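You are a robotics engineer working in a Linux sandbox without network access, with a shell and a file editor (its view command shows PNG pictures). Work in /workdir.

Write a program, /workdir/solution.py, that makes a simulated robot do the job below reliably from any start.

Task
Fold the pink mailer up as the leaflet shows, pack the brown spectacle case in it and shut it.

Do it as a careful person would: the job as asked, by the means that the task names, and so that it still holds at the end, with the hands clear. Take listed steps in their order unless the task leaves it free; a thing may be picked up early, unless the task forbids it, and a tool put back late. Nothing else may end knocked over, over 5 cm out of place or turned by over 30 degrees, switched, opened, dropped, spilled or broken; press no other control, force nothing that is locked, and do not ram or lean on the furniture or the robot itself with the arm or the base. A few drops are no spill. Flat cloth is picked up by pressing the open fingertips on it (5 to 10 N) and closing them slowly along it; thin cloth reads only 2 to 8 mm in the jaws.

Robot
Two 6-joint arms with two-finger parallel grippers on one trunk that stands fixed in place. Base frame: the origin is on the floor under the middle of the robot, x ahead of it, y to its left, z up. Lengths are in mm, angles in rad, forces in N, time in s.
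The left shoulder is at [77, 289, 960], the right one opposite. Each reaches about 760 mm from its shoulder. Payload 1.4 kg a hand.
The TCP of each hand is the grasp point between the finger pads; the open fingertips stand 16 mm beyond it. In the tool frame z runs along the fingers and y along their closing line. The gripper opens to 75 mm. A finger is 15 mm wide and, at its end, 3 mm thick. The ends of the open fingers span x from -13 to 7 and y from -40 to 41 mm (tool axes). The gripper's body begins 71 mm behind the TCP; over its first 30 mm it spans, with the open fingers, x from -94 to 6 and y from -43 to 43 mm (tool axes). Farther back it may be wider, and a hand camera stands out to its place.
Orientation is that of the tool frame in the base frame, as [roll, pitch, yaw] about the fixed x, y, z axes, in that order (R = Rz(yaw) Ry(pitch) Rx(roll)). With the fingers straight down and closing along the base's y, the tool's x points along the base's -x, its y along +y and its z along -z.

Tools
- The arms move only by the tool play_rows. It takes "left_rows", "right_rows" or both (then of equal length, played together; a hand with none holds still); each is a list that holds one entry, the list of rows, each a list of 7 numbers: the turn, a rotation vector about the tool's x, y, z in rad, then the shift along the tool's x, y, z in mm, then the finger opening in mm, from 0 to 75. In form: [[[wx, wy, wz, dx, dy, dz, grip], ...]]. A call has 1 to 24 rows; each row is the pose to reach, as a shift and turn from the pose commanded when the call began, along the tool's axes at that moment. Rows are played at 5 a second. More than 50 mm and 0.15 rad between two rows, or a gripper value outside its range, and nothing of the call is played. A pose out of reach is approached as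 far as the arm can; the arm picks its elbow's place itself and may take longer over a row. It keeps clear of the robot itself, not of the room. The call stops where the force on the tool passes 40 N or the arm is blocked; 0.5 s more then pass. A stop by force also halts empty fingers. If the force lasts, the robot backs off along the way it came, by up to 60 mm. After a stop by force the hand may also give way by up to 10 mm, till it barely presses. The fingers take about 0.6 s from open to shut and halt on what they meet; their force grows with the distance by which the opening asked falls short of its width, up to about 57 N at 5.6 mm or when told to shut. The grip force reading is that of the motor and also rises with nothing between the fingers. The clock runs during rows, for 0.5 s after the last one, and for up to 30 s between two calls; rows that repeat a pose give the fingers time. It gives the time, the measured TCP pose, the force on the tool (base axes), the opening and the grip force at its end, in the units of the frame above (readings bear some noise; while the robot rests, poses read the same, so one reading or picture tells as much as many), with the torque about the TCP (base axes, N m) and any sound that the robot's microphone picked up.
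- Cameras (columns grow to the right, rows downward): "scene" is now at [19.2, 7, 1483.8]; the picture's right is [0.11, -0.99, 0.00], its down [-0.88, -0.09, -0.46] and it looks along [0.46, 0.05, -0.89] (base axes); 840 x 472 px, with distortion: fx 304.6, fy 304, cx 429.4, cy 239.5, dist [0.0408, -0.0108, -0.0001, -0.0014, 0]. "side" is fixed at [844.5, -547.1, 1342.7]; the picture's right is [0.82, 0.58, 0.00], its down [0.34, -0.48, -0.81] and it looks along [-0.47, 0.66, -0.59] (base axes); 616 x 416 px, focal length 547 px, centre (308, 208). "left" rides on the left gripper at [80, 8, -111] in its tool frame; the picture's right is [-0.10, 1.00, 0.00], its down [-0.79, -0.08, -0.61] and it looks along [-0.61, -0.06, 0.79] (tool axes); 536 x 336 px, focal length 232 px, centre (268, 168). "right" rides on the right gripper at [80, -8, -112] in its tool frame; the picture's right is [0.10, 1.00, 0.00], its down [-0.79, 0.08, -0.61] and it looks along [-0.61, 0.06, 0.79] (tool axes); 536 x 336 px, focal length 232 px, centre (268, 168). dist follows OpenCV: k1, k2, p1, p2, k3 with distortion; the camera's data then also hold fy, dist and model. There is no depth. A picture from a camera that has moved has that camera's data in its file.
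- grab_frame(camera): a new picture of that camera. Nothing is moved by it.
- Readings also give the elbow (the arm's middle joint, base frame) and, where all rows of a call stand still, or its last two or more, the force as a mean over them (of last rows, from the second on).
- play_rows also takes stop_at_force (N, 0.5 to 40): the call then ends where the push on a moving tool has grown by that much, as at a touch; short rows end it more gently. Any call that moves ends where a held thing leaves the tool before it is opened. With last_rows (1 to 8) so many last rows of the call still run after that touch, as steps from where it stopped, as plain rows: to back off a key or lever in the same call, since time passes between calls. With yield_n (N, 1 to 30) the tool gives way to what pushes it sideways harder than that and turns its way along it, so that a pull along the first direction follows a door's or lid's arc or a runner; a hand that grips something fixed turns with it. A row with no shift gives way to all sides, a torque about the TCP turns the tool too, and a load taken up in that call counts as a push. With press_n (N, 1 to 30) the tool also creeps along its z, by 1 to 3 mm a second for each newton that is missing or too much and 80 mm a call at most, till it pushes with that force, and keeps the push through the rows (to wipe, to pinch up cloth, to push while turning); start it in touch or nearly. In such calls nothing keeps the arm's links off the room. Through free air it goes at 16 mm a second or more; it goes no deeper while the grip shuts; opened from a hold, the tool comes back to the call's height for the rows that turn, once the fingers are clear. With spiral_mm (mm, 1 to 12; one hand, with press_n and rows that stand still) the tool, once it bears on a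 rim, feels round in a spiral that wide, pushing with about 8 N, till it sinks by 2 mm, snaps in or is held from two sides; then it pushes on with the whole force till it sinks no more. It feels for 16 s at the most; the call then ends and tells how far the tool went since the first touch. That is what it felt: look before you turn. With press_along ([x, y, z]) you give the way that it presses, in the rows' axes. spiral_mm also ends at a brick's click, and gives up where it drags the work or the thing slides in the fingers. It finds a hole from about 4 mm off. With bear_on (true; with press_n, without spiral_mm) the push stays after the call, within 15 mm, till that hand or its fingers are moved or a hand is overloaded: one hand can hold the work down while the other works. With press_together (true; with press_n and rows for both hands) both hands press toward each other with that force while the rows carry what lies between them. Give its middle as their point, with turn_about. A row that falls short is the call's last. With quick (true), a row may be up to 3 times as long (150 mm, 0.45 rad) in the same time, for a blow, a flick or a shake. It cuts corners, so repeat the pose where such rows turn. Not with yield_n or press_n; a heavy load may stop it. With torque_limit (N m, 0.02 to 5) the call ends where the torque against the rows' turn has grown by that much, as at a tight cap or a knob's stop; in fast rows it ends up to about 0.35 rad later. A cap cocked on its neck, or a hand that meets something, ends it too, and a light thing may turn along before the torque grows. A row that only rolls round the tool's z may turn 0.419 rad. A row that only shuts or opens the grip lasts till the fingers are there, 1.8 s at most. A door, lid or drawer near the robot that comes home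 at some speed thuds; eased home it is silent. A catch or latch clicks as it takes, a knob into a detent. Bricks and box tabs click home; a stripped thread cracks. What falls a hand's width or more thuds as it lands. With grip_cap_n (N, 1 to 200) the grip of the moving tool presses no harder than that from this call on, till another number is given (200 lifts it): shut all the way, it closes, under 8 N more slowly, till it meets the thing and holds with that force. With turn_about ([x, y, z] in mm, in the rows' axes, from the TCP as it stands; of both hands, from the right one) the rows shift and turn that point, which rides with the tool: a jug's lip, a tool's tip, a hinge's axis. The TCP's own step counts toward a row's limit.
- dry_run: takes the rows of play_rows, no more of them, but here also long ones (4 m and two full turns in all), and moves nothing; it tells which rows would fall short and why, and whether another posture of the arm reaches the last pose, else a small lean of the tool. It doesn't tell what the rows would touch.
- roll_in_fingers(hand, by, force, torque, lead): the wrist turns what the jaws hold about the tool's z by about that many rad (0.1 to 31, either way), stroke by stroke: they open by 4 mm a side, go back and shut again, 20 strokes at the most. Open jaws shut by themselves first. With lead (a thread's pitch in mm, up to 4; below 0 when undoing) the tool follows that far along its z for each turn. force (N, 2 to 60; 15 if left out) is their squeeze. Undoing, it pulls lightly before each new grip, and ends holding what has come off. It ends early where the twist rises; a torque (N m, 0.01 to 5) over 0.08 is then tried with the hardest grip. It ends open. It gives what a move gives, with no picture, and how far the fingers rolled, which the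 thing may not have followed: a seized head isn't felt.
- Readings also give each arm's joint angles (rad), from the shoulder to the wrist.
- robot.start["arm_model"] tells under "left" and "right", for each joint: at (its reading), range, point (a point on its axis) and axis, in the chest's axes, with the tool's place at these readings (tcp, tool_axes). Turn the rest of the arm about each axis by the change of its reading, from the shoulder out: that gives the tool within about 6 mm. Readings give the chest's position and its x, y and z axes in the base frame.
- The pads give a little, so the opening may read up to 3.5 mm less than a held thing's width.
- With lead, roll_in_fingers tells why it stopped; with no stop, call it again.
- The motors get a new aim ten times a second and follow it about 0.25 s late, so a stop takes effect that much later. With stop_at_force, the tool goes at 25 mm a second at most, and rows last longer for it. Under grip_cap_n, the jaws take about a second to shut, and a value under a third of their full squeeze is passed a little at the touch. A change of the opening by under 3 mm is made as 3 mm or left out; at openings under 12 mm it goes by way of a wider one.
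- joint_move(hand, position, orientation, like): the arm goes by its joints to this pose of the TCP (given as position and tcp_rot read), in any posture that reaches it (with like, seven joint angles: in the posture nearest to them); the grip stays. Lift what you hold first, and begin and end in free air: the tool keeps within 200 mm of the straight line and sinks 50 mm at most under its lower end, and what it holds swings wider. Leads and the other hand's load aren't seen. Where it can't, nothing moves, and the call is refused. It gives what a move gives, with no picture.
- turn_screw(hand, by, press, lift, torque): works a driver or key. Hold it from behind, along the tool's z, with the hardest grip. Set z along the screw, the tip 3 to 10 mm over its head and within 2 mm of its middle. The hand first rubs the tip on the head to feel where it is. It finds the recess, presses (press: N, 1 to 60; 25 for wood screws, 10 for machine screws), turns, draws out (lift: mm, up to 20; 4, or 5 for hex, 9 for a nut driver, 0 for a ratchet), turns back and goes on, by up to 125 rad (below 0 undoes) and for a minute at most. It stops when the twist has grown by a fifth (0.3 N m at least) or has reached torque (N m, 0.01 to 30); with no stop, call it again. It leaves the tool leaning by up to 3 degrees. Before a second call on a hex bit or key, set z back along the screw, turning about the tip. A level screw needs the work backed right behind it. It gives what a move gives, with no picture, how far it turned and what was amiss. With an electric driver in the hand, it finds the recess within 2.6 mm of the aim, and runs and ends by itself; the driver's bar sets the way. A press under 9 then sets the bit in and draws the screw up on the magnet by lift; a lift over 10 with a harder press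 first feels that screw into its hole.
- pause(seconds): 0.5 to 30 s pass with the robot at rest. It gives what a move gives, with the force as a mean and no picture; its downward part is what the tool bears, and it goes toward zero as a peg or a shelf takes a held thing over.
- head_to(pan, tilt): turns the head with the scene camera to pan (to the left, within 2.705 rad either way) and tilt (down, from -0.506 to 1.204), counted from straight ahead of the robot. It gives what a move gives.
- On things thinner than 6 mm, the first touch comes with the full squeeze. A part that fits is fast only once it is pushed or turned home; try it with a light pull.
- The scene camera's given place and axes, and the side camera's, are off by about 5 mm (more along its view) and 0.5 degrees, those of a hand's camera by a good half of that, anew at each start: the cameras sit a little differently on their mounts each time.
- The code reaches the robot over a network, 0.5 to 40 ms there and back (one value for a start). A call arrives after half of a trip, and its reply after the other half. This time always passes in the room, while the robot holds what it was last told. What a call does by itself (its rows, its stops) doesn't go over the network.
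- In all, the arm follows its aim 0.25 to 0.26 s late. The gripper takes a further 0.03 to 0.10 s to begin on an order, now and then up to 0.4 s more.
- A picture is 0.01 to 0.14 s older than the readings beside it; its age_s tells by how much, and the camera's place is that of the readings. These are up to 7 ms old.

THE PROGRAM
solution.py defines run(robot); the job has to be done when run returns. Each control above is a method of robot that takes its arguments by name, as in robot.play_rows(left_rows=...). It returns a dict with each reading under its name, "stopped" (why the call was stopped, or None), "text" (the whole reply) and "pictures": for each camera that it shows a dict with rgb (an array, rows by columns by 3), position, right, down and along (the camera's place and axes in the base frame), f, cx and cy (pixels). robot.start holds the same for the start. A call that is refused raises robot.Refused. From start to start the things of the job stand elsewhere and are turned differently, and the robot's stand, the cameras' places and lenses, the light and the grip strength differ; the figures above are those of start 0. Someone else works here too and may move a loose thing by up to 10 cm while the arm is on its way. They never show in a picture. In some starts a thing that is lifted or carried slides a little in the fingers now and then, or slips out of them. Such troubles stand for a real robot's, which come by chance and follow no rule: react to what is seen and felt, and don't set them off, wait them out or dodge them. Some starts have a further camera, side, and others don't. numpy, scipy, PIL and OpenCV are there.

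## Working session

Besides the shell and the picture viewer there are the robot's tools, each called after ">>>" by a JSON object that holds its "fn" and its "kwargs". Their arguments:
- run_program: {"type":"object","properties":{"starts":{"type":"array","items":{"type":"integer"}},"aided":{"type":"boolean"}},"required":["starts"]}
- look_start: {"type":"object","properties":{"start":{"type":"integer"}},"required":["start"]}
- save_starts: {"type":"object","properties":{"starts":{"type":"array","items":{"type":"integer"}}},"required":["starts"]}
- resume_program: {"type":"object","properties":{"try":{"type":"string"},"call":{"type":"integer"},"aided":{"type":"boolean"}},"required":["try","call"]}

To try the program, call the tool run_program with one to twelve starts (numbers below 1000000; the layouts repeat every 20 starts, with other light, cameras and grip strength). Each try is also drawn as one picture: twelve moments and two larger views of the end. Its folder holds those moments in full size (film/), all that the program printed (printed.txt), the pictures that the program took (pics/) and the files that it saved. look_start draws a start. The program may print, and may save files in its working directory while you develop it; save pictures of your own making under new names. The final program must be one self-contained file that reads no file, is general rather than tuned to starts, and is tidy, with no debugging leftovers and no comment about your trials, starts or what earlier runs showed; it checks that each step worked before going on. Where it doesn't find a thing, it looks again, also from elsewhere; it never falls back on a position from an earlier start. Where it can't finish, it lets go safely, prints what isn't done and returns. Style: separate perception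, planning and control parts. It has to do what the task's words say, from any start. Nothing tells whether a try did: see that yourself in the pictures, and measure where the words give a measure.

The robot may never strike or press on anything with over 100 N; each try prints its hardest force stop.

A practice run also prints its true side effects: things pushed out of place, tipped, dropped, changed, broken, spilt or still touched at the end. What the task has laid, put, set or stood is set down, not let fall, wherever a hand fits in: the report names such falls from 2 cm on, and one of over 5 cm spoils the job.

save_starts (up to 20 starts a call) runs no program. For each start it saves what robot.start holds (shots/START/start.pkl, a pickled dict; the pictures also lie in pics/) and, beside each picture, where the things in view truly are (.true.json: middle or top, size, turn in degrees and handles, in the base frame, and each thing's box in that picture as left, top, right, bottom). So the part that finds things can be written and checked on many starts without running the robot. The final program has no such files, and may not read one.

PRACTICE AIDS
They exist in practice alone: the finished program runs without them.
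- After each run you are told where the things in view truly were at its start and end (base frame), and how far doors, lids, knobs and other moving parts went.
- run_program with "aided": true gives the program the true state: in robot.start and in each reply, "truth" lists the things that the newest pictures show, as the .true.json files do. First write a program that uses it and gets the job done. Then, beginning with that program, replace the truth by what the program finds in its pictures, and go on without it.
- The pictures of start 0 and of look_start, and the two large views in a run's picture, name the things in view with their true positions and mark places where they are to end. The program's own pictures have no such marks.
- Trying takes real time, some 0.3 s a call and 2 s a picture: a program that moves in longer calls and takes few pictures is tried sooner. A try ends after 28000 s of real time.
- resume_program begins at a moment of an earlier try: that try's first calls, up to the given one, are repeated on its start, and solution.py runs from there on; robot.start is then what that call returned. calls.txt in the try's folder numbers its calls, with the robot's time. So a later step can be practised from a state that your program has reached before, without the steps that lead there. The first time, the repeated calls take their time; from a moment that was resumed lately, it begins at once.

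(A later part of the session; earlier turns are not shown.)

```bash
cd /workdir/src; cat p6_plan.py
```

```text
# ------------------------------------------------------------------ planning


def stance(camera, lean_x=0.0, lean_y=0.0):
    """A hand pointing down, its camera toward that bearing, its wrist leant toward x and y."""
    return rotation(np.radians([-lean_y, lean_x, 0])) @ turn(Z, camera) @ np.diag([1.0, -1, -1])


def at(matrix, place, point=TIP, opening=0.0, **push):
    """The way that brings a point of the hand to a place."""
    return Way(pose(matrix, np.asarray(place, float) - matrix @ point), opening, point, **push)


def pad(matrix, toward, opening=OPEN):
    """The inner edge of the fingertip that lies in that direction."""
    return TIP + Y * np.sign(matrix[:, 1] @ toward) * opening / 2


HAND_HULL = np.vstack([finger_corners(1, OPEN), finger_corners(-1, OPEN), PALM, CAMERA_BODY])
INWARD = unit([1, 1, 0])


def is_clear(arm, joints, floor, depth):
    """Whether hand and wrist are above a height, off the robot's body and not too far in."""
    tool, axles, _ = arm.chain(joints)
    points = np.vstack([apply(tool, HAND_HULL), axles[3:] - [40, 0, 40]])
    return (points[:, 2].min() > floor and (points @ INWARD).max() < depth
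            and not ((points[:, 0] < 215) & (points[:, 2] < 875)).any()
            and np.linalg.norm(points[:, :2], axis=1).min() > 190
            and (joints > arm.limits[0] + 0.05).all() and (joints < arm.limits[1] - 0.05).all())


def rest_joints(arm):
    s = SIDES[arm.side]
    return arm.solve(pose(stance(180 - 20 * s), [270, 370 * s, 980]), arm.home)[0]


def survey_joints(arm, frame, count=8):
    """Postures as unlike as may be, one after another, from which the hand sees the blank."""
    random, depth = np.random.default_rng(0), frame[:3, 3] @ INWARD + 200
    start, options = rest_joints(arm), []
    for _ in range(600):
        target = apply(frame, [random.uniform(-60, 60), random.uniform(-30, 70), 0])
        home = bearing(arm.points[1] - target)
        toward, lean = home + random.uniform(-120, 120), random.uniform(0, 45)
        matrix = stance(home + random.uniform(-100, 100), lean * cos(toward), lean * sin(toward))
        camera = pose(matrix, [0, 0, 0]) @ arm.mount
        place = target - camera[:3, 2] * random.uniform(250, 340) - camera[:3, 3]
        if camera[2, 2] < -0.6:
            joints, miss = arm.solve(pose(matrix, place), start)
            if miss < 1 and 0.5 < joints[2] < 2.7 and is_clear(arm, joints, TABLE_Z + 80, depth):
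                options.append(joints)
        if len(options) == 60:
            break
    chosen = [np.median(options, 0)]
    while len(chosen) <= count:
        chosen.append(max(options, key=lambda a: min(np.linalg.norm(a - b) for b in chosen)))
    route, left = [start], chosen[1:]
    while left:
        route.append(left.pop(np.argmin([np.linalg.norm(a - route[-1]) for a in left])))
    return route[1:]


def lookout_joints(arm, target, toward, distance=420):
    """The posture in which the hand's camera looks at the target from that bearing."""
    matrix = stance(toward)
    camera = pose(matrix, [0, 0, 0]) @ arm.mount
    for rise in np.arange(0, 41, 10):
        tilt = turn(np.cross(Z, matrix[:, 0]), rise)
        place = target - tilt @ (camera[:3, 2] * distance + camera[:3, 3])
        joints, miss = arm.solve(pose(tilt @ matrix, place), arm.home)
        if miss < 1 and joints[2] > 0.4:
            break
    return joints


def work_frame(table):
    """Where on the table the mailer is folded: between the arms, its lid away from them."""
    footing = [(98, -56, 0), (0, -108, 0), (200, 0, 0)]
    for y in range(-20, 200, 5):
        frame = on_table(425, y, -70)
        if least_margin(table, apply(frame, footing)) > 20:
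            return frame
    raise Trouble("there is no room on the table to fold the mailer")


def can_reach(arm, tools):
    joints = arm.home
    for tool in tools:
        joints, miss = arm.solve(tool, joints)
        if miss > 1 or joints[2] < 0.3:
            return False
    return True


def case_grasp(arm, case):
    """The most upright grasp across the case that the arm reaches, in the case's frame, or None."""
    end, flank = np.sign(apply(inverse(case), arm.points[1])[:2])
    options = product((0, 10, 20, 30), (0, 5, 10), (0, 10, 20))
    for lean, tilt, along in sorted(options, key=lambda o: np.sum(np.divide(o, [25, 7, 15]) ** 2)):
        matrix = turn(X, -flank * tilt) @ stance(90 - 90 * end, end * lean)
        way = at(matrix, [end * along, 0, 5 + 40 * sin(tilt)], opening=OPEN)
        if can_reach(arm, [case @ way.raised(60).tool, case @ way.tool]):
            return way
    return None


def pressing(arm, place, **push):
    """A shut hand on a place near the table, leaning toward its shoulder as far as it must."""
    home = arm.points[1] - place
    lean, toward = np.clip((np.linalg.norm(home[:2]) - 430) / 3.8, 0, 50), bearing(home)
    return at(stance(toward, lean * cos(toward), lean * sin(toward)), place, **push)


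def drag_tracks(arms, table, frame, goal):
    """For each hand, the track of a spot on the blank by which it's slid toward the goal."""
    spots = np.array(list(product(range(-190, 191, 20), range(-90, 251, 20), [BOARD])))
    rim = 18 * np.array([(cos(a), sin(a), 0) for a in range(0, 360, 45)])
    spots = spots[(panel_at(spots[:, None] + rim) >= 0).all(1)]
    for share in (1, 0.6, 0.3):
        tracks = np.stack([apply(between(frame, goal, part), spots)
                           for part in np.linspace(0, share, 9)], 1)
        usable = np.array([t[:, 0].min() > 315 and least_margin(table, t) > 25 for t in tracks])
        reach = [np.linalg.norm(tracks - arm.points[1], axis=2).max(1) for arm in arms.values()]
        strain = [np.where(usable & (r < 635), np.maximum(r, 520), np.inf) for r in reach]
        apart = tracks[:, None] - tracks[None]
        span = np.linalg.norm(apart[:, :, 0], axis=-1)
        cost = np.where((span > 200) & (apart[..., 1].min(-1) > 150),
                        strain[0][:, None] + strain[1] - span / 3, np.inf)
        if np.isfinite(cost.min()):
            return dict(zip(arms, tracks[list(np.unravel_index(cost.argmin(), cost.shape))]))
    raise Trouble("the blank is out of the hands' reach")


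def drag_ways(arm, track, press):
    """The ways of a hand that comes down on a spot, and of one that slides it along a track."""
    down, length = -Z * press, np.linalg.norm(track[-1] - track[0])
    drive = (track[-1] - track[0]) / max(length, 10)
    return ([pressing(arm, track[0] + Z * 50), pressing(arm, track[0] + Z * 4),
             pressing(arm, track[0], force=down)],
            [pressing(arm, place, force=down + 0.5 * press * drive, drive=drive)
             for place in [*track, track[-1]]])


def lift_landing(crease, out, width, camera, lean):
    """Open fingers astride a flap: one comes down just inside its crease, one beyond its edge.

    The wrist leans along the crease, toward the camera's side.
    """
    matrix = turn(np.cross(out, Z), -4.5) @ stance(camera, lean * cos(camera), lean * sin(camera))
    inset = min(20, OPEN - 3 - width)
    opening = min(width + inset + 5, OPEN)
    way = at(matrix, np.array([*crease, BOARD]) - out * inset, pad(matrix, -out, opening), opening)
    return [way.raised(80), way.raised(12), way.raised(4), way.pushing(-Z * 15)]


def lift_way(landed, out, tilt, press=21):
    """The hand pivots on the inner fingertip, so that the outer one takes the flap's edge up."""
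    return at(turn(np.cross(out, Z), tilt) @ landed.tool[:3, :3], landed.place(), landed.point,
              landed.opening, force=-Z * press)


def flap_lift_ways():
    """Jaws outside the left flap and over it, then with the blank tilted a lot and a little."""
    outside, under = (astride("left", out, 7, 30, 45, 2) for out in (220, 194))
    return [outside, under] + [at(turn(X, -tilt) @ under.tool[:3, :3], [-out, 0, height], under.point)
                               for tilt, out, height in ((6, 190, 110), (4, 197, 50))]


def front_pinch_ways():
    """Jaws that slide over the lifted front wall and shut on it, bending it up."""
    matrix = turn(X, 40) @ stance(0, 30)
    return [at(matrix, [28, y, z], pad(matrix, -Y, opening), opening) for y, z, opening in
            ((-91, 6, 62), (-90, 6, 45), (-89, 7, 30), (-80, 13, 15), (-68, 22, 0))]


def through(keys, step=16):
    """Rows of numbers filled in between, so that the first one changes by a step at most."""
    keys = np.array(keys, float)
    rows = [keys[0]]
    for a, b in zip(keys, keys[1:]):
        count = max(1, int(np.ceil(abs(b[0] - a[0]) / step)))
        rows += [a + (b - a) * (k + 1) / count for k in range(count)]
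    return rows


def folding(rests, folds, panel, spot, matrix, point=TIP, opening=0.0, stay=0.0):
    """The way that holds creases at the given angles by pushing on a spot of a panel's outside.

    stay is a further force toward the crease, which keeps the finger on and the mailer down.
    """
    poses = panel_poses({**rests, **folds})
    frame, (creases, axes) = poses[NAMES.index(panel)], crease_lines(poses)
    place = apply(frame, [*spot, -BOARD / 2])
    levers = [np.cross(axes[j], place - creases[j]) for j in map(NAMES.index, folds)]
    moments = [crease_moment(name, angle, rests.get(name, 0)) for name, angle in folds.items()]
    force = np.linalg.lstsq(levers, moments, rcond=None)[0] - frame[:3, :3] @ PANELS[panel][2] * stay
    return at(matrix, place, point, opening, force=force, drive=frame[:3, 2])


def rolling(rests, folds, panel, edge, matrix, opening, stay=0.0, depth=13, back=False):
    """A finger that takes a panel along by its edge and rolls over that onto its face.

    It reaches past the edge by the depth, and pushes with the pad of the outer finger
    or else with the back of the inner one.
    """
    out, frame = PANELS[panel][2], panel_poses({**rests, **folds})[NAMES.index(panel)]
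    facing = Y * np.sign(matrix[:, 1] @ -out)
    tip = TIP + facing * (opening / 2 + 2.5 if back else -opening / 2)
    shank = tip + depth * (0.27 * back * facing - Z)
    if matrix @ (tip - shank) @ frame[:3, 2] > 0:
        return folding(rests, folds, panel, edge - out[:2] * depth, matrix, tip, opening, stay)
    askew = 1 - (matrix @ facing @ frame[:3, 2]) ** 2
    return folding(rests, folds, panel, edge, matrix, shank, opening, stay + 2.5 * askew ** 0.5)


def holding(place, force, *lean):
    """A shut hand that comes down on the base to keep it from sliding."""
    way = at(stance(*lean), [*place, BOARD])
    above = way.backed(90)
    return [above.shifted(-Y * max(above.place()[1] + 30, 0)), way.raised(14), way.raised(4),
            way.pushing(-Z * force)]


def blend(angle, marks, *stances):
    """The stance that lies among those given as the angle does among their marks."""
    return stance(*(np.interp(angle, marks, values) for values in zip(*stances)))


def scoop_ways(rests, angles):
    """Open jaws reach over the lid's left rim, and the lower one takes it up."""
    def way(angle):
        matrix = blend(angle, [15, 88], (270, -62, -10), (235, -69, -20))
        return folding(rests, {"back": angle}, "back", (-82, 128), matrix, pad(matrix, -Z), OPEN)

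    return [way(angle) for angle in angles]


def braced(hold, ways):
    """The ways of a holding hand that takes up the sideways push of the other one."""
    return [hold.pushing(-0.7 * way.force * [1, 1, 0]) for way in ways]


def back_wall_ways(rests, angles):
    def way(angle):
        matrix = blend(angle, [45, 100, 135, 160], (278, -55, -6), (268, -52, 14), (268, -46, 14), (268, -24, 8))
        spot = [np.interp(angle, [70, 120], ends) for ends in ([-77, -68], [126, 110])]
        return folding(rests, {"back": angle}, "back", spot, matrix,
                       stay=np.interp(angle, [100, 125, 135, 165], [0, 3.5, 4.8, 2.5]))

    return [way(angle) for angle in angles]


def front_wall_ways(rests, angles):
    def way(angle):
        matrix = blend(angle, [60, 110], (23, 39, -25), (23, 39, -45))
        return rolling(rests, {"front": angle}, "front", np.array([62, -108.0]), matrix, 20, 1)

    return [way(angle) for angle in angles]


def shut_fingers():
    """Points along the four outer edges of the shut fingers."""
    corners = np.hstack([finger_corners(side, 0).reshape(-1, 4, 3)[:, 1::2] for side in (1, -1)])
    return np.vstack([np.linspace(a, b, 6).reshape(-1, 3) for a, b in zip(corners[:3], corners[1:])])


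SHUT_FINGERS = shut_fingers()


def nudging(rests, folds, panel, spot, matrix):
    """Shut fingers, their tip at a spot, push on a panel's outside with whichever part leads."""
    index = NAMES.index(panel)
    axes = panel_poses({**rests, **folds})[index, :3, :3]
    flat = (SHUT_FINGERS - TIP) @ matrix.T @ axes + [*spot, 0]
    lead = np.where(panel_at(flat) == index, flat[:, 2], -np.inf).argmax()
    return folding(rests, folds, panel, flat[lead, :2], matrix, SHUT_FINGERS[lead])


def ear_way(rests, ear, angle, matrix):
    spot = [np.interp(angle, [70, 130], ends) for ends in ([138, 135], [69, 76])]
    return nudging(rests, {ear: angle}, ear, np.sign(PANELS[ear][3][0]) * spot, matrix)


EAR_STANCES = {"left back ear": ((248, -46, -5), (273, -39, -23), (276, -8, -38)),
               "left front ear": ((318, -30, -6), (268, -38, -13), (210, -40, -3)),
               "right back ear": ((224, 35, -23), (228, 42, -22), (236, 12, -40)),
               "right front ear": ((232, 31, -12), (275, 40, -14), (305, 47, -3))}
EAR_HOLDS = {"right": ((78, 0), 14, -5, 36, -4), "left": ((-65, -3), 14, 186, -20, 0)}


def ear_ways(rests, ear, angles):
    return [ear_way(rests, ear, angle, blend(angle, [20, 70, 158], *EAR_STANCES[ear])) for angle in angles]


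WALL_HOLDS = {"left": ((-64, -6), 17, 270, 0, -23), "right": ((58, -12), 17, 268, 0, -24)}


def astride(side, out, height, opening, lean, tilt=30):
    """Jaws astride a side flap, placed by the tip of the outer finger and leaning outward."""
    s = -SIDES[side]
    matrix = turn(Y, lean * s) @ stance(270, 0, -tilt)
    return at(matrix, [out * s, 0, height], pad(matrix, X * s, opening), opening)


def on_outer_wall(angle, radius):
    """How far out and how high a place on a side wall's outer face lies."""
    return (98 + radius * cos(angle) + BOARD / 2 * sin(angle),
            BOARD / 2 + radius * sin(angle) - BOARD / 2 * cos(angle))


def sheathe_ways(side):
    """Open jaws slide over the lifted side flap as far as its top crease, raising it a little."""
    s, ways = -SIDES[side], []
    for push, *row in ((0, 220, 7, 36, 42, 5), (1, 196, 7, 36, 42, 5), (3, 172, 6, 34, 42, 8),
                       (2, 162, 11, 30, 40, 14), (3, 153, 19, 27, 35, 21), (3, 144, 25, 24, 30, 27),
                       (3, 139, 27, 21, 27), (2, 139, 27, 13, 27), (2, 139, 27, 5, 27)):
        deeper, lift = turn(Y, row[3] * s) @ -Z, turn(Y, row[3] * s) @ X * -s
        ways.append(astride(side, *row).pushing(push * (deeper + 0.7 * lift), deeper))
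    return ways


def crease_ways(side):
    """The shut jaws keep the flap straight while they lay the outer wall down and take it up again."""
    ways = []
    for angle, lean, push in ((26, 14, -2), (17, 2, -3), (8, -9, -4), (3, -18, -6), (15, -14, 0),
                              (35, -12, 1), (52, -12, 2), (64, -12, 2), (50, -4, 0), (34, 8, 0)):
        way = astride(side, *np.add(on_outer_wall(angle, 50), [1, 1]), 3, lean)
        ways.append(way.pushing(turn(Y, angle * SIDES[side]) @ Z * push))
    return ways


def stand_ways(side, angles):
    """With the flap between the wide open jaws, the outer finger stands the outer wall up."""
    inward = [turn(Y, angle * SIDES[side]) @ Z for angle in angles]
    return [astride(side, *on_outer_wall(angle, 43), OPEN, 45, np.interp(angle, [30, 75], [18, 30]))
            .pushing(2 * way, way) for angle, way in zip(angles, inward)]


def roll_over_ways(side):
    """The outer finger backs the outer wall while the inner one takes the inner wall down."""
    return [astride(side, 100, height, opening, lean).pushing(-Z * press + X * SIDES[side], -Z)
            for height, opening, lean, press in ((47, 56, 46, 0), (46, 42, 36, 1), (44, 39, 20, 1), (38, 36, 10, 2),
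                                                 (30, 29, 4, 3), (24, 21, 0, 3))]


def pinning(rests, side, press=19):
    """The flat sides of both fingers come down on a side's two ears, which draws their walls upright."""
    s, ways = -SIDES[side], []
    matrix = stance(90 - 90 * s, 52 * s)
    for share in (0, 0.4, 0.8, 1.2):
        poses = panel_poses({**rests, **{wall: rests[wall] + (90 - rests[wall]) * share
                                         for wall in ("front", "back")}})
        front, back = (apply(poses[NAMES.index(f"{side} {wall} ear")], [132 * s, 100 * t, 0])
                       for wall, t in (("front", -1), ("back", 1)))
        ways.append(at(matrix, (front + back) / 2 - X * s * 4 * share, np.array([8, 0, 2.0]),
                       min(back[1] - front[1] - 11, OPEN),
                       force=-Z * press * (0.4 + 0.5 * share), drive=-Z))
    return [ways[0].shifted([40 * s, 0, 80]), ways[0].raised(20), ways[0].raised(3), *ways]


def ear_clamp_ways(side):
    """Jaws that come down astride both ears of a side, and their way on down to the base."""
    s, matrix = -SIDES[side], stance(270, 0, -25)
    return [at(matrix, [x * s, 2, z], opening=opening, force=-Z * press) for x, z, opening, press in
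            ((104, 120, 40, 0), (104, 70, 40, 0), (103, 25, 40, 0), (97, 25, 16, 0), (96, BOARD, 0, 18))]
```

```bash
cd /workdir/src; cat p8_steps.py dbg.py dbg_run.py chk.py dry.py x_a.py lib.py rs.sh
```

```text
# ------------------------------------------------------------------ the job


def locate_case(bench):
    """Finds the case from afar, then from near by with the right hand's camera."""
    bench.rest(*SIDES)
    case = find_case(bench.view("scene"))
    if case is None:
        raise Trouble("the case can't be found")
    arm = bench.arms["right"]
    toward = bearing(arm.points[1] - case[:3, 3])
    bench.hands.swing(right=(lookout_joints(arm, case[:3, 3], toward, 360), OPEN))
    near = find_case(bench.view("right"), case[:3, 3])
    return case if near is None else near


def slide_case(bench, goal):
    """A fingertip on its top slides the case to a place on the table."""
    arm = bench.arms["right"]
    for _ in range(4):
        case = locate_case(bench)
        shift = (goal - case[:3, 3]) * [1, 1, 0]
        print('case', case[:2, 3].round(), round(heading(case)), 'goal', goal[:2].round(), TRUTH['C']['centre'], TRUTH['C']['yaw'], TRUTH['C']['tilt'])
        if np.linalg.norm(shift) < 25:
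            return
        home, ahead = apply(inverse(case), arm.points[1]), unit(shift) @ case[:3, :3]
        spot = apply(case, [35 * unit(home)[0], -4 * ahead[1], CASE[2]])
        down, along = drag_ways(arm, np.linspace(spot, spot + shift, 9), 8)
        bench.approach(ROOM, right=down[0])
        bench.hands.follow(ROOM, {"right": down})
        bench.hands.drive(ROOM, {"right": along}, step=10)
        bench.rise(50, "right")
    raise Trouble("the case won't slide to its place")


def slide_blank(bench, work):
    """Two fingertips slide the blank to the work frame."""
    for _ in range(5):
        off = difference(work, bench.frame)
        if abs(off[2]) < 4 and np.linalg.norm(off[3:]) < 15:
            return
        tracks = drag_tracks(bench.arms, bench.table, bench.frame, work)
        plans = {side: drag_ways(bench.arms[side], track, 9) for side, track in tracks.items()}
        bench.approach(ROOM, **{side: down[0] for side, (down, _) in plans.items()})
        bench.hands.follow(ROOM, {side: down for side, (down, _) in plans.items()})
        bench.hands.drive(ROOM, {side: along for side, (_, along) in plans.items()}, step=10)
        bench.rise(60, *SIDES)
        bench.rest(*SIDES)
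        bench.frame = find_blank(bench.view("scene"))[0]
        bench.look()
    raise Trouble("the blank won't slide to its place")


def lift_side_flap(bench, side):
    """Pinches the flat inner wall against its crease and pivots, so that it keeps a set."""
    out = X * -SIDES[side]
    landing = lift_landing(out[:2] * 149.5, out, 57, 270, 15)
    bench.hold(side, landing)
    landed = bench.here(side, landing[0].point)
    bench.move(side, [lift_way(landed, out, tilt) for tilt in (-1.5, -0.5)])
    bench.hands.grip(side, 0, 13, 6)
    for tilts in ((0.5, 1.5, 2.5, 4, 6), (9, 13, 18), (24, 30), (36,), (42,), (48,)):
        ways = [lift_way(landed, out, tilt) for tilt in tilts]
        if bench.hands.width(side) < 35 or not can_reach(bench.arms[side], [bench.frame @ ways[-1].tool]):
            break
        bench.move(side, ways, grip=0, step=2)
    rep(bench, side, 'up', cams=())
    bench.hands.grip(side, OPEN)
    bench.move(side, [lift_way(landed, out, 15, 5), lift_way(landed, out, 15, 0).raised(50)], grip=OPEN)
    bench.look()


def lift_front_wall(bench):
    """The left hand tilts the blank by its flap, so that the right one can take the front wall."""
    outside, under, lifted, lowered = flap_lift_ways()
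    bench.hold("left", [outside.raised(90), outside.raised(12), outside, under])
    bench.hands.grip("left", 0, 15, 2)
    bench.move("left", [lifted], grip=0)
    pinch = front_pinch_ways()
    bench.hold("right", [pinch[0].backed(110), pinch[0]])
    rep(bench, 'right', 'under', pinch[0].point); zs(bench)
    bench.move("left", [lowered], grip=0)
    bench.move("right", pinch[1:], grip_cap_n=200)
    bench.hands.grip("right", 0, 30, 2)
    rep(bench, 'right', 'clamp')
    bench.move("left", [under.raised(8)], grip=0)
    bench.hands.grip("left", 36, rows=1)
    bench.move("left", [outside.shifted([-10, 0, 4]), outside.shifted([-20, 0, 60])])
    bench.move("right", [pinch[-1].pushing(-Z * 4)])
    rep(bench, 'right', 'press')
    bench.move("right", [*pinch[-2::-1], pinch[0].backed(110)], grip_cap_n=200)
    bench.look()


def scoop_back_wall(bench):
    """A press on the lifted front wall tips the lid off the table, so that a finger gets under."""
    rests = bench.angles
    hold = holding((-10, -8), 18, 12, 8, -33)
    touch, flat = (at(hold[-1].tool[:3, :3], [-25, -56.5 - 32 * cos(a), BOARD + 32 * sin(a)])
                   for a in (rests["front"], 0))
    bench.hold("right", [touch.raised(70), touch.raised(8), touch, flat.pushing(-Z * 6)])
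    rep(bench, 'right', 'seesaw', cams=('side',))
    under = scoop_ways(rests, [8])[0].shifted([4, -4, 0])
    bench.hold("left", [under.shifted([-90, -40, 90]), under.shifted([-72, -5, 25]), under.shifted([-62, 0, 0]), under])
    rep(bench, 'left', 'under', under.point, cams=('side',))
    bench.move("right", [flat, touch.raised(15), hold[-1].raised(45), *hold[1:]])
    rep(bench, 'right', 'hold', cams=('side',))
    bench.drive(left=scoop_ways(rests, [20, 32, 44, 56, 68, 78, 86, 88]))
    rep(bench, 'left', 'end', under.point, cams=('side',))
    back = scoop_ways({**rests, "back": 43}, [70, 55, 43])
    clear = back[-1].shifted([0, 10, -10])
    bench.move("left", [*back, clear, clear.shifted([-85, -10, 25]), clear.shifted([-100, -40, 80])])
    bench.leave("right")
    bench.look()


def raise_back_wall(bench):
    """Folds the back wall far over; the holding hand steps out from under the lid for the last part."""
    rests = bench.angles
    rest = rests["back"]
    hold = holding((20, -33), 18, 11, 28, -42)
    aside = [hold[2], hold[2].shifted([15, 0, 5]), hold[2].shifted([160, 0, 22])]
    bench.hold("right", hold)
    ways = back_wall_ways(rests, [*np.linspace(rest - 8, 110, 8), 118, 125, 131, 135])
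    behind = ways[0].shifted(np.array([0, sin(rest), -cos(rest)]) * np.interp(rest, [45, 80], [26, 10]) + Z * 4)
    bench.hold("left", [behind.shifted([-100, -40, 80]), behind.shifted([-80, -5, 15]), behind])
    bench.drive(left=ways, right=braced(hold[-1], ways))
    bench.move("right", aside)
    rep(bench, 'left', 'aside', cams=())
    bench.drive(left=back_wall_ways(rests, [142, 149, 155, 160, 164, 164]))
    rep(bench, 'left', 'end', cams=())
    back = back_wall_ways({**rests, "back": 90}, [148, 134, 122, 110, 99, 88])
    bench.move("left", back[:2])
    bench.move("right", [*aside[::-1], hold[-1]])
    rep(bench, 'left', 'in', cams=())
    bench.move("left", [*back[2:], back[-1].shifted([0, 22, 0]), back[-1].shifted([0, 40, 35]), back[-1].shifted([-110, 25, 60])])
    bench.leave("right")
    bench.look()


def raise_front_wall(bench):
    rests = bench.angles
    hold = holding((0, 13), 19, 182, -26, -8)
    ways = front_wall_ways(rests, [*np.linspace(rests["front"], 130, 10), 140, 148, 156, 163, 168, 168])
    bench.hold("left", hold)
    bench.hold("right", [ways[0].shifted([0, -30, 70]), ways[0].shifted([0, -14, 3]), ways[0].shifted([0, -3, 0])])
    bench.drive(right=ways, left=braced(hold[-1], ways))
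    rep(bench, 'right', 'end', cams=())
    back = front_wall_ways({**rests, "front": 90}, [145, 130, 115, 100, 88])
    bench.move_both(right=back, left=[hold[-1]])
    bench.move("right", [back[-1].shifted([0, -15, 5]), back[-1].shifted([20, -25, 70])])
    bench.leave("left")
    bench.look()


def fold_ears(bench, side, ears):
    """One hand holds the base while the other bends ears in far enough to stay."""
    rests = dict(bench.angles)
    bench.hold(OTHER[side], holding(*EAR_HOLDS[OTHER[side]]))
    for ear in ears:
        ways = ear_ways(rests, ear, [*np.linspace(rests[ear] - 25, 140, 10), 152, 158])
        above = ways[0].backed(100) if "back" in ear else ways[0].raised(70)
        if ear == ears[0]:
            bench.approach(**{side: above})
        bench.move(side, [above, ways[0].backed(0)])
        bench.drive(**{side: ways[1:]})
        rep(bench, side, 'end', cams=('side',))
        rests[ear] = 78
        back = ear_ways(rests, ear, [140, 120, 100])
        bench.move(side, [*back, back[-1].backed(100)])
    bench.leave(OTHER[side])
    bench.look()


def crease_side_wall(bench, side):
    """Breaks in the creases at the outer wall's top and foot, which the softer third one would spare."""
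    bench.hold(OTHER[side], holding(*WALL_HOLDS[OTHER[side]]))
    sheathe = sheathe_ways(side)
    bench.hold(side, [sheathe[0].raised(90), sheathe[0].raised(12), sheathe[0]])
    bench.drive(5, **{side: sheathe[1:]})
    bench.hands.grip(side, 0, 45, 5)
    rep(bench, side, 'clamp', sheathe[-1].point)
    for w in crease_ways(side):
        bench.move(side, [w], step=5, grip=0)
        rep(bench, side, 'crease', w.point, cams=())
    bench.hands.grip(side, 30)
    rep(bench, side, 'open', w.point)
    here = bench.here(side)
    bench.move(side, [here.backed(0), here.backed(90)])
    bench.leave(OTHER[side])
    bench.look()


def close_side_wall(bench, side):
    """Stands the outer wall up and rolls the inner one over the ears, till its tabs click."""
    rests, other = bench.angles, OTHER[side]
    if rests[f"{other} outer"] > 80:
        bench.hold(other, holding(*WALL_HOLDS[other]))
    else:
        pin = pinning(rests, other)
        bench.hold(other, pin[:3])
        bench.move(other, pin[3:], step=4)
        rep(bench, other, 'pin', pin[0].point)
    stand = stand_ways(side, np.linspace(rests[f"{side} outer"] - 10, 89, 5))
    bench.hold(side, [stand[0].backed(90), stand[0].backed(0)])
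    bench.drive(4, **{side: stand[1:] + roll_over_ways(side)})
    for cap in (10, 25):
        bench.hands.grip(side, 0, cap, 6)
        rep(bench, side, 'squeeze', stand[0].point)
    bench.hands.grip(side, 30)
    rep(bench, side, 'open', stand[0].point)
    here = bench.here(side)
    bench.move(side, [here, here.raised(70), here.raised(70).backed(50)])
    bench.leave(other)
    bench.look()

import pickle, time
np.set_printoptions(suppress=True, linewidth=200)
LOG = []
TRUE_NAMES = {'front wall': 'front', 'back wall': 'back', 'lid': 'lid', 'tuck flap': 'tuck'}
for _s in SIDES:
    TRUE_NAMES.update({f'{_s} outer wall': f'{_s} outer', f'{_s} wall top': f'{_s} top', f'{_s} inner wall': f'{_s} inner', f'{_s} front ear': f'{_s} front ear', f'{_s} back ear': f'{_s} back ear', f'{_s} lid wing': f'{_s} wing'})
def true_frame(truth):
    m = [t for t in truth or [] if t['name'] == 'pink mailer']
    return on_table(*m[0]['centre'][:2], m[0]['yaw']) if m else None
MID = {n: np.r_[(np.min(p[3], 0) + np.max(p[3], 0)) / 2, 0] for n, p in PANELS.items()}
def true_angles(truth):
    seen = {TRUE_NAMES[t['name'][12:]]: t for t in truth or [] if t['name'][12:] in TRUE_NAMES and 'now' in t}
    A = {k: t['now'] for k, t in seen.items()}; F = true_frame(truth)
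    stale = [n for n in NAMES[1:] if n not in A and any(carries(n, k) for k in seen)]
    if stale and F is not None:
        old = TRUTH.get('A', {})
        def res(x):
            P = panel_poses({**A, **dict(zip(stale, x))})
            return np.r_[np.concatenate([apply(F @ P[NAMES.index(k)], MID[k]) - t['centre'] for k, t in seen.items()]), .02 * (x - [old.get(n, 0) for n in stale])]
        A.update(zip(stale, least_squares(res, [old.get(n, 0) + .1 for n in stale]).x))
    return A
def slim(r): return {k: v for k, v in r.items() if k not in ('pictures', 'text', 'truth')}
def dump(robot): pickle.dump(dict(log=LOG, start=robot.start), open('log.pkl', 'wb'))
TRUTH = {}
SHORT = {n: ''.join(w[0] for w in n.split()).upper() if ' ' in n else n for n in NAMES}
def rep(b, side, label, point=TIP, cams=('side',)):
    h = b.hands
    for c in cams:
        r = b.robot.grab_frame(camera=c); TRUTH['F'] = true_frame(r['truth']) if true_frame(r['truth']) is not None else TRUTH.get('F')
        TRUTH.setdefault('A', {}).update(true_angles(r['truth']))
    if not cams:
        t = h.reading.get('truth'); TRUTH.setdefault('A', {}).update(true_angles(t))
        if true_frame(t) is not None: TRUTH['F'] = true_frame(t)
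    G = inverse(b.frame); T = G @ h.tool(side); want = G @ h.arms[side].true_pose(h.goal[side]); d = difference(b.frame, TRUTH['off'] @ TRUTH['F'])
    print(f"{label:8s}{side[0]} t{h.reading['clock']:.0f} tip", apply(T, point).round(0), 'err', (apply(T, point) - apply(want, point)).round(0), 'rot', round(np.linalg.norm(difference(want, T)[:3])), 'f', (G[:3, :3] @ h.reading[side + '_contact_force']).round(0),
          f"w{h.width(side):.0f}/{h.reading[side + '_grasp_force']:.0f}N", 'box', d[2:5].round(0), ' '.join(f'{SHORT[k]}={v:.0f}' for k, v in TRUTH['A'].items() if abs(v) > 1.5))
def zs(b):
    t = b.robot.grab_frame(camera='scene')['truth']
    print('    z', {SHORT[TRUE_NAMES[x['name'][12:]]]: apply(inverse(b.frame), apply(TRUTH['off'], x['centre'])).round(0).tolist() for x in t if x['name'][12:] in ('front wall', 'right front ear', 'left front ear', 'lid')})
def state(b, name='state', quiet=False):
    h = b.hands
    d = dict(clock=h.reading['clock'], frame=b.frame, angles=b.angles, table_colour=b.table_colour, errors={s: a.errors for s, a in h.arms.items()}, mounts={s: a.mount for s, a in h.arms.items()}, arms={s: vars(a) for s, a in h.arms.items()},
             hands={k: getattr(h, k) for k in 'commanded sense aim goal load opening'.split()}, truth=dict(TRUTH), extra={k: v for k, v in vars(b).items() if k not in ('robot', 'hands', 'shot', 'views', 'arms', 'entries')})
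    pickle.dump(d, open(name + '.pkl', 'wb')); quiet or print('STATE', name, 'clock', h.reading['clock'])
class Counted:
    def __init__(s, robot): s._r = robot
    def __getattr__(s, k):
        a = getattr(s._r, k)
        if k in ('start', 'Refused'): return a
        def f(*x, **y):
            TRUTH['calls'] = TRUTH.get('calls', 0) + 1
            return a(*x, **y)
        return f
def restore(robot, path, call=None, cls=None):
    robot = Counted(robot)
    d = pickle.load(open(path, 'rb')); cls = cls or Aided; b = cls.__new__(cls); h = Hands.__new__(Hands)
    ref = Hands(type('R', (), dict(start=pickle.load(open('/workdir/shots/0/start.pkl', 'rb'))))); vars(h).update(vars(ref))
    h.robot, h.reading = robot, robot.start; vars(h).update(d['hands'])
    for s in SIDES: vars(h.arms[s]).update(d['arms'][s])
    b.entries = {}; vars(b).update(d['extra']); b.robot, b.hands, b.arms = robot, h, h.arms; TRUTH.update(d['truth']); TRUTH['calls'] = call or TRUTH['calls']
    assert abs(d.get('clock', robot.start['clock']) - robot.start['clock']) < .3, 'wrong call'
    return b
def fmt(A): return ' '.join(f'{SHORT[k]}={v:.0f}' for k, v in A.items() if abs(v) > 1.5)
class Aided(Bench):
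    """frame by vision, angles by truth; logs each look"""
    def __init__(self, robot): Bench.__init__(self, Counted(robot))
    def view(self, camera):
        v = Bench.view(self, camera); t = self.shot.get('truth')
        TRUTH.setdefault('A', {}).update(true_angles(t)); TRUTH['T'] = t
        if true_frame(t) is not None: TRUTH['F'] = true_frame(t)
        for c in t or []:
            if c['name'] == 'brown spectacle case': TRUTH['C'] = c
        return v
    def survey(self):
        Bench.survey(self); TRUTH['off'] = self.frame @ inverse(TRUTH['F'])
    def estimate(self, views, shift):
        before = self.frame, dict(self.angles)
        if 'side' in self.robot.start['pictures'] or TRUTH.get('side', 1):
            try: TRUTH['A'].update(true_angles(self.robot.grab_frame(camera='side')['truth']))
            except self.robot.Refused: TRUTH['side'] = 0; TRUTH['calls'] -= 1
        self.angles = dict(TRUTH['A']); self.frame = ref = TRUTH['off'] @ TRUTH['F']
        fit = Bench.estimate(self, views, 5)
        n = TRUTH['n'] = TRUTH.get('n', 0) + 1
        pickle.dump(dict(views=[(v.picture, v.camera, v.table_colour, v.free) for v in views], before=before, frame=self.frame, angles=self.angles, truth=TRUTH['T']), open(f'look{n:02d}.pkl', 'wb'))
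        print(f"LOOK{n} call {TRUTH.get('calls')} t{self.hands.reading['clock']:.0f} at {self.frame[0,3]:.0f},{self.frame[1,3]:.0f},{heading(self.frame):.0f} moved", difference(before[0], self.frame)[2:5].round(0), 'vs', difference(ref, self.frame)[2:5].round(0), f'{fit.share:.2f}', fmt(self.angles))
        state(self, f's{n:02d}', quiet=True)
        return fit
def _on_step(h, side, frame, way, extra):
    if not TRUTH.get('verbose') or not way.drive.any(): return
    t = h.reading.get('truth'); A = TRUTH.setdefault('A', {}); old = dict(A); A.update(true_angles(t))
    if true_frame(t) is not None: TRUTH['F'] = true_frame(t)
    p = apply(inverse(frame) @ h.tool(side), way.point)
    print(f"  {side[0]}", p.round(0), 'err', (p - way.place()).round(0), f'F{np.linalg.norm(way.force):.0f}{extra:+.0f}', 'box', difference(frame, TRUTH['off'] @ TRUTH['F'])[2:5].round(0), ' '.join(f'{SHORT[k]}={v:.0f}' for k, v in A.items() if abs(v - old.get(k, 0)) > .7))
Hands.on_step = _on_step

def _on_reply(h):
    extra = [l for l in h.reading['text'].split('\n') if not l.startswith(('clock', 'left_', 'right_', 'chest', 'head', 'left joints', 'right joints', 'stops so far'))]
    if extra: print('  !!', f"t{h.reading['clock']:.0f}", extra)
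    if TRUTH.get('both'): print('     ', *[(s[0], np.round(h.reading[s + '_position']), np.round(h.reading[s + '_contact_force'])) for s in SIDES])
Hands.on_reply = _on_reply

import builtins
def print(*a, **k):
    with open('out.txt', 'a') as f: builtins.print(*a, **k, file=f)
exec(open('/workdir/src/lib.py').read())
from scipy.spatial import ConvexHull
ST0=pickle.load(open('/workdir/shots/0/start.pkl','rb'))
def box_(x,y,z): return np.array([(a,b,c) for a in x for b in y for c in z],float)
def dense(V,step=14):
    H=ConvexHull(V);P=[V]
    for a,b in {tuple(sorted((s[i],s[(i+1)%3]))) for s in H.simplices for i in range(3)}:
        n=int(np.linalg.norm(V[a]-V[b])/step)
        if n:P.append(V[a]+(V[b]-V[a])*((np.arange(n)+1)/(n+1))[:,None])
    return np.vstack(P),np.unique(H.equations.round(4),axis=0)
_c={}
def parts(side,op):
    k=(side,round(op/4))
    if k not in _c:
        y=8*SIDES[side]
        _c[k]=[dense(V) for V in(finger_corners(1,op),finger_corners(-1,op),PALM.astype(float),box_((-82,-5),(-32,32),(-90,-190)),box_((55,100),(y-22,y+22),(-84,-135)),box_((-5,55),(-20,20),(-95,-130)))]
    return _c[k]
_lk,_X=pickle.load(open('/workdir/dev/spheres.pkl','rb'));_m=(_X[:,3]>13);_lk,_X=_lk[_m],_X[_m]
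def spheres(ch):
    T,P,A=ch;z=T[:3,2]
    def fr(o,x,y): x=unit(x);y=unit(y-x*(y@x));return pose(np.c_[x,y,np.cross(x,y)],o)
    Fs=np.array([T,fr(P[5],A[4],np.cross(z,A[4])),fr(P[3],A[4],A[3]),fr(P[3],P[3]-P[2],A[3])])
    C=np.einsum('kij,kj->ki',Fs[_lk,:3,:3],_X[:,:3])+Fs[_lk,:3,3]
    return np.vstack([C,P[3],P[4],P[5],(P[4]+P[5])/2]),np.r_[_X[:,3],38,34,34,34]
def sdist(side,op,T,pts,skip=None):
    L=apply(inverse(T),pts)
    return np.min([(L@E[:,:3].T+E[:,3]).max(1) for k,(_,E) in enumerate(parts(side,op)) if k!=skip],0)
_g=np.stack(np.meshgrid(np.arange(-210,211,7.),np.arange(-110,265,7.),[0.],indexing='ij'),-1).reshape(-1,3);_l=panel_at(_g)
PP=np.vstack([_g[_l>=0],EDGE_POINT]);PL=np.r_[_l[_l>=0],EDGE_PANEL]
def check(F,ways,angles,q0=None,ignore=()):
    """ways {side: Way in box frame} -> dict of clearances"""
    out={};geo={};q={}
    pts=place_points(panel_poses(angles),PL,PP)
    for s,w in ways.items():
        arm=ARMS[s];q[s],miss=arm.solve(F@w.tool,(q0 or Q0)[s]);ch=arm.chain(q[s]);op=w.opening or 0
        out[s[0]+'lim']=np.degrees(min((q[s]-arm.limits[0]).min(),(arm.limits[1]-q[s]).min(),2.95-q[s][2],q[s][2]-.35)) if miss<1 else -miss
        P=apply(F@w.tool,np.vstack([p for p,_ in parts(s,op)]));C,R=spheres(ch);geo[s]=(P,C,R,op,F@w.tool)
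        beam=lambda p:np.linalg.norm(np.maximum(np.c_[p[:,0]-185,p[:,2]-845],0),axis=1)+np.minimum(np.maximum(p[:,0]-185,p[:,2]-845),0)
        out[s[0]+'beam']=min(beam(P).min(),(beam(C)-R).min())
        leaf=lambda p:np.maximum((545+max(F[1,3]+20,0)*1.05+.5*(p[:,2]-740)-p@INWARD)*.9,p[:,2]-1060)
        out[s[0]+'leaf']=min(leaf(P).min(),(leaf(C)-R).min())
        loc=apply(inverse(F@w.tool),P);out[s[0]+'tab']=min(P[loc[:,2]<-10,2].min(),(C[:,2]-R).min())-740
        d=np.minimum(sdist(s,op,w.tool,pts,(0 if w.point[1]>0 else 1) if getattr(w,'skip',0) else None),(np.linalg.norm(apply(F,pts)[:,None]-C,axis=2)-R).min(1))-1.4
        for i,n in enumerate(NAMES):
            if n not in ignore and n!='base' and abs(pts[PL==i,2]).max()>4 and d[PL==i].min()<8: out[s[0]+':'+n]=d[PL==i].min()
    if len(geo)==2:
        a,b=geo['left'],geo['right']
        out['arms']=min(sdist('left',a[3],a[4],b[0]).min(),sdist('right',b[3],b[4],a[0]).min(),(sdist('left',a[3],a[4],b[1])-b[2]).min(),(sdist('right',b[3],b[4],a[1])-a[2]).min(),(np.linalg.norm(a[1][:,None]-b[1],axis=2)-a[2][:,None]-b[2]).min())
    return out,q
ARMS={s:Arm(ST0,s) for s in SIDES};Q0={s:ARMS[s].home for s in SIDES}
def report(name,frames,steps,ignore=()):
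    """steps: list of (ways, angles)"""
    print('==',name)
    for F in frames:
        worst={};q=None
        for k,(ways,angles) in enumerate(steps):
            o,qq=check(F,ways,angles,q,ignore);q={**Q0,**(q or {}),**qq}
            for key,v in o.items():
                if key not in worst or v<worst[key][0]: worst[key]=(v,k)
        print(f'  ({F[0,3]:.0f},{F[1,3]:.0f},{heading(F):.0f})',' '.join(f'{key}={v:.0f}@{k}' for key,(v,k) in worst.items() if v<25))
from scipy.optimize import minimize
FR=[on_table(410,-25,-70),on_table(425,85,-70)]
def margin(frames,steps,ignore,cap=22):
    v=[]
    for F in frames:
        q=None
        for ways,angles in steps:
            o,qq=check(F,ways,angles,q,ignore);q={**Q0,**(q or {}),**qq}
            v+=[x*(2.5 if ':' in k else 2 if 'tab' in k else 1) for k,x in o.items() if not any(k.endswith(i) for i in ignore)]
    v=np.minimum(np.array(v),cap+20);return -6*np.log(np.exp(-np.maximum(v,-60)/6).sum())
def optimise(name,build,x0,scale,ignore=(),frames=None,n=120,pen=lambda x:0):
    frames=frames or FR;x=np.array(x0,float);sc=np.array(scale,float);rng=np.random.default_rng(0)
    f=lambda x:margin(frames,build(x),ignore)-pen(x);best=f(x);s=1.
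    for k in range(n):
        y=x+sc*s*rng.normal(size=len(x))*(rng.random(len(x))<.5);v=f(y)
        if v>best:x,best,s=y,v,min(s*1.3,1.5)
        else:s=max(s*.95,.25)
    report(f'{name} {x.round(0).astype(int).tolist()} {best:.0f}',frames,build(x),ignore);return x
exec(open('/workdir/src/chk.py').read())
import inspect
def checkq(F,q,ops,angles):
    out={};geo={};pts=place_points(panel_poses(angles),PL,PP)
    for s in q:
        arm=ARMS[s];ch=arm.chain(q[s]);op=ops[s];T=ch[0]
        out[s[0]+'lim']=np.degrees(min((q[s]-arm.limits[0]).min(),(arm.limits[1]-q[s]).min(),2.95-q[s][2],q[s][2]-.35))
        P=apply(T,np.vstack([p for p,_ in parts(s,op)]));C,R=spheres(ch);geo[s]=(P,C,R,op,T)
        beam=lambda p:np.linalg.norm(np.maximum(np.c_[p[:,0]-185,p[:,2]-845],0),axis=1)+np.minimum(np.maximum(p[:,0]-185,p[:,2]-845),0)
        out[s[0]+'beam']=min(beam(P).min(),(beam(C)-R).min())
        leaf=lambda p:np.maximum((545+max(F[1,3]+20,0)*1.05+.5*(p[:,2]-740)-p@INWARD)*.9,p[:,2]-1060)
        out[s[0]+'leaf']=min(leaf(P).min(),(leaf(C)-R).min())
        loc=apply(inverse(T),P);out[s[0]+'tab']=min(P[loc[:,2]<-10,2].min(),(C[:,2]-R).min())-740
        d=np.minimum(sdist(s,op,inverse(F)@T,pts),(np.linalg.norm(apply(F,pts)[:,None]-C,axis=2)-R).min(1))-1.4
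        for i,n in enumerate(NAMES):
            if abs(pts[PL==i,2]).max()>4: out[s[0]+':'+SHORT[n]]=d[PL==i].min()
    a,b=geo['left'],geo['right']
    out['arms']=min(sdist('left',a[3],a[4],b[0]).min(),sdist('right',b[3],b[4],a[0]).min(),(sdist('left',a[3],a[4],b[1])-b[2]).min(),(sdist('right',b[3],b[4],a[1])-a[2]).min(),(np.linalg.norm(a[1][:,None]-b[1],axis=2)-a[2][:,None]-b[2]).min())
    return out
class DryHands(Hands):
    def joints(s,side): return s.goal[side] if hasattr(s,'goal') else s.arms[side].home
    def width(s,side): return s.opening[side] or getattr(s,'fakew',50)
    def on_step(s,*a): pass
    def play(s,paths,**o):
        fr=[f for f in inspect.stack(0) if 'p8_' in f.filename or 'p9_' in f.filename];key=(fr[0].function,fr[0].lineno) if fr else ('?',0)
        if key!=s.key: s.flush();s.key=key
        n=max(map(len,paths.values()))
        for k in range(n):
            for side,p in paths.items(): s.goal[side],s.load[side],s.opening[side]=p[max((k+1)*len(p)//n-1,0)]
            s.n+=1
            if k%2 and k<n-1: continue
            A={**s.b.angles,**(fr[0].frame.f_locals.get('rests',{}) if fr else {})}
            for kk,v in checkq(s.b.frame,s.goal,s.opening,A).items():
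                if kk[0] in [x[0] for x in paths] or kk=='arms':
                    if kk not in s.worst or v<s.worst[kk][0]: s.worst[kk]=(v,s.n)
    def flush(s):
        t=' '.join(f'{k}={v:.0f}@{n}' for k,(v,n) in s.worst.items() if v<(8 if ':' in k else 12 if 'tab' in k or 'lim' in k else 20))
        if t: print(f'  {s.key[0]}:{s.key[1]} n{s.n}',t)
        s.worst={};s.n=0
class Dry(Bench):
    def __init__(b,F,angles):
        b.hands=h=DryHands(type('R',(),dict(start=ST0)));h.b=b;h.key=None;h.worst={};h.n=0;b.arms=h.arms;b.frame=F;b.angles=dict(angles);b.watching=set(SIDES);b.entries={}
        t=apply(F,[0,20,20])
        for s in SIDES: h.goal[s]=lookout_joints(b.arms[s],t,heading(F)+LOOKOUTS[s])
    def look(b,*a,**k):
        b.angles.update(getattr(b,'after',{}));b.withdraw(*SIDES);b.hands.flush()
def rep(*a,**k): pass
def dry(f,angles,*a,after={},frames=None,**k):
    for F in frames or [on_table(410,-20,-74),on_table(428,90,-68)]:
        print(f'== {f.__name__} {a} ({F[0,3]:.0f},{F[1,3]:.0f},{heading(F):.0f})');b=Dry(F,{**dict.fromkeys(NAMES[1:],0),**angles});b.after=after
        try: f(b,*a,**k)
        except Trouble as e: print('TROUBLE',e,b.hands.key)
        b.hands.flush()
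def zs(b): pass
def run(robot):
    b = Aided(robot); b.survey()
    try:
        work = work_frame(b.table); print('work', work[:2, 3])
        slide_case(b, apply(work, [314, 104, 0]))
    except Trouble as e: print('TROUBLE', e)
    try:
        slide_blank(b, work)
        for k in range(4):
            if b.angles.get('front', 0) < 15: lift_flap(b, 'left', (-40, -56.5), -Y, 51.5, 180, 20, 42)
        for side, s in SIDES.items():
            for k in range(3):
                if b.angles.get(side + ' inner', 0) < 14: lift_flap(b, side, (-149.5 * s, 0), -X * s, 57, 270, 15, 48)
        TRUTH['verbose'] = 1
        scoop_back_wall(b)
        raise_back_wall(b)
        raise_front_wall(b)
    except Trouble as e: print('TROUBLE', e)
import json, glob, os, sys
for _f in sorted(glob.glob('/workdir/src/p[1-9]_*.py')) + ['/workdir/src/dbg.py']: exec(compile(open(_f).read(), _f, 'exec'))
#!/bin/bash
# usage: rs.sh run_dir look_number -> call number to resume at
python3 - "$1" "$2" <<'P'
import sys,re
d='/workdir/runs/'+sys.argv[1];t=[l for l in open(d+'/out.txt') if l.startswith(f'LOOK{sys.argv[2]} ')][0];t=float(re.search(r' t(\d+)',t).group(1))
L=[l.split() for l in open(d+'/calls.txt') if l[0].isdigit()];c=[l for l in L if abs(float(l[1])-t)<.8 and l[3]=='grab_frame'];print(c[-1][0])
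P
```

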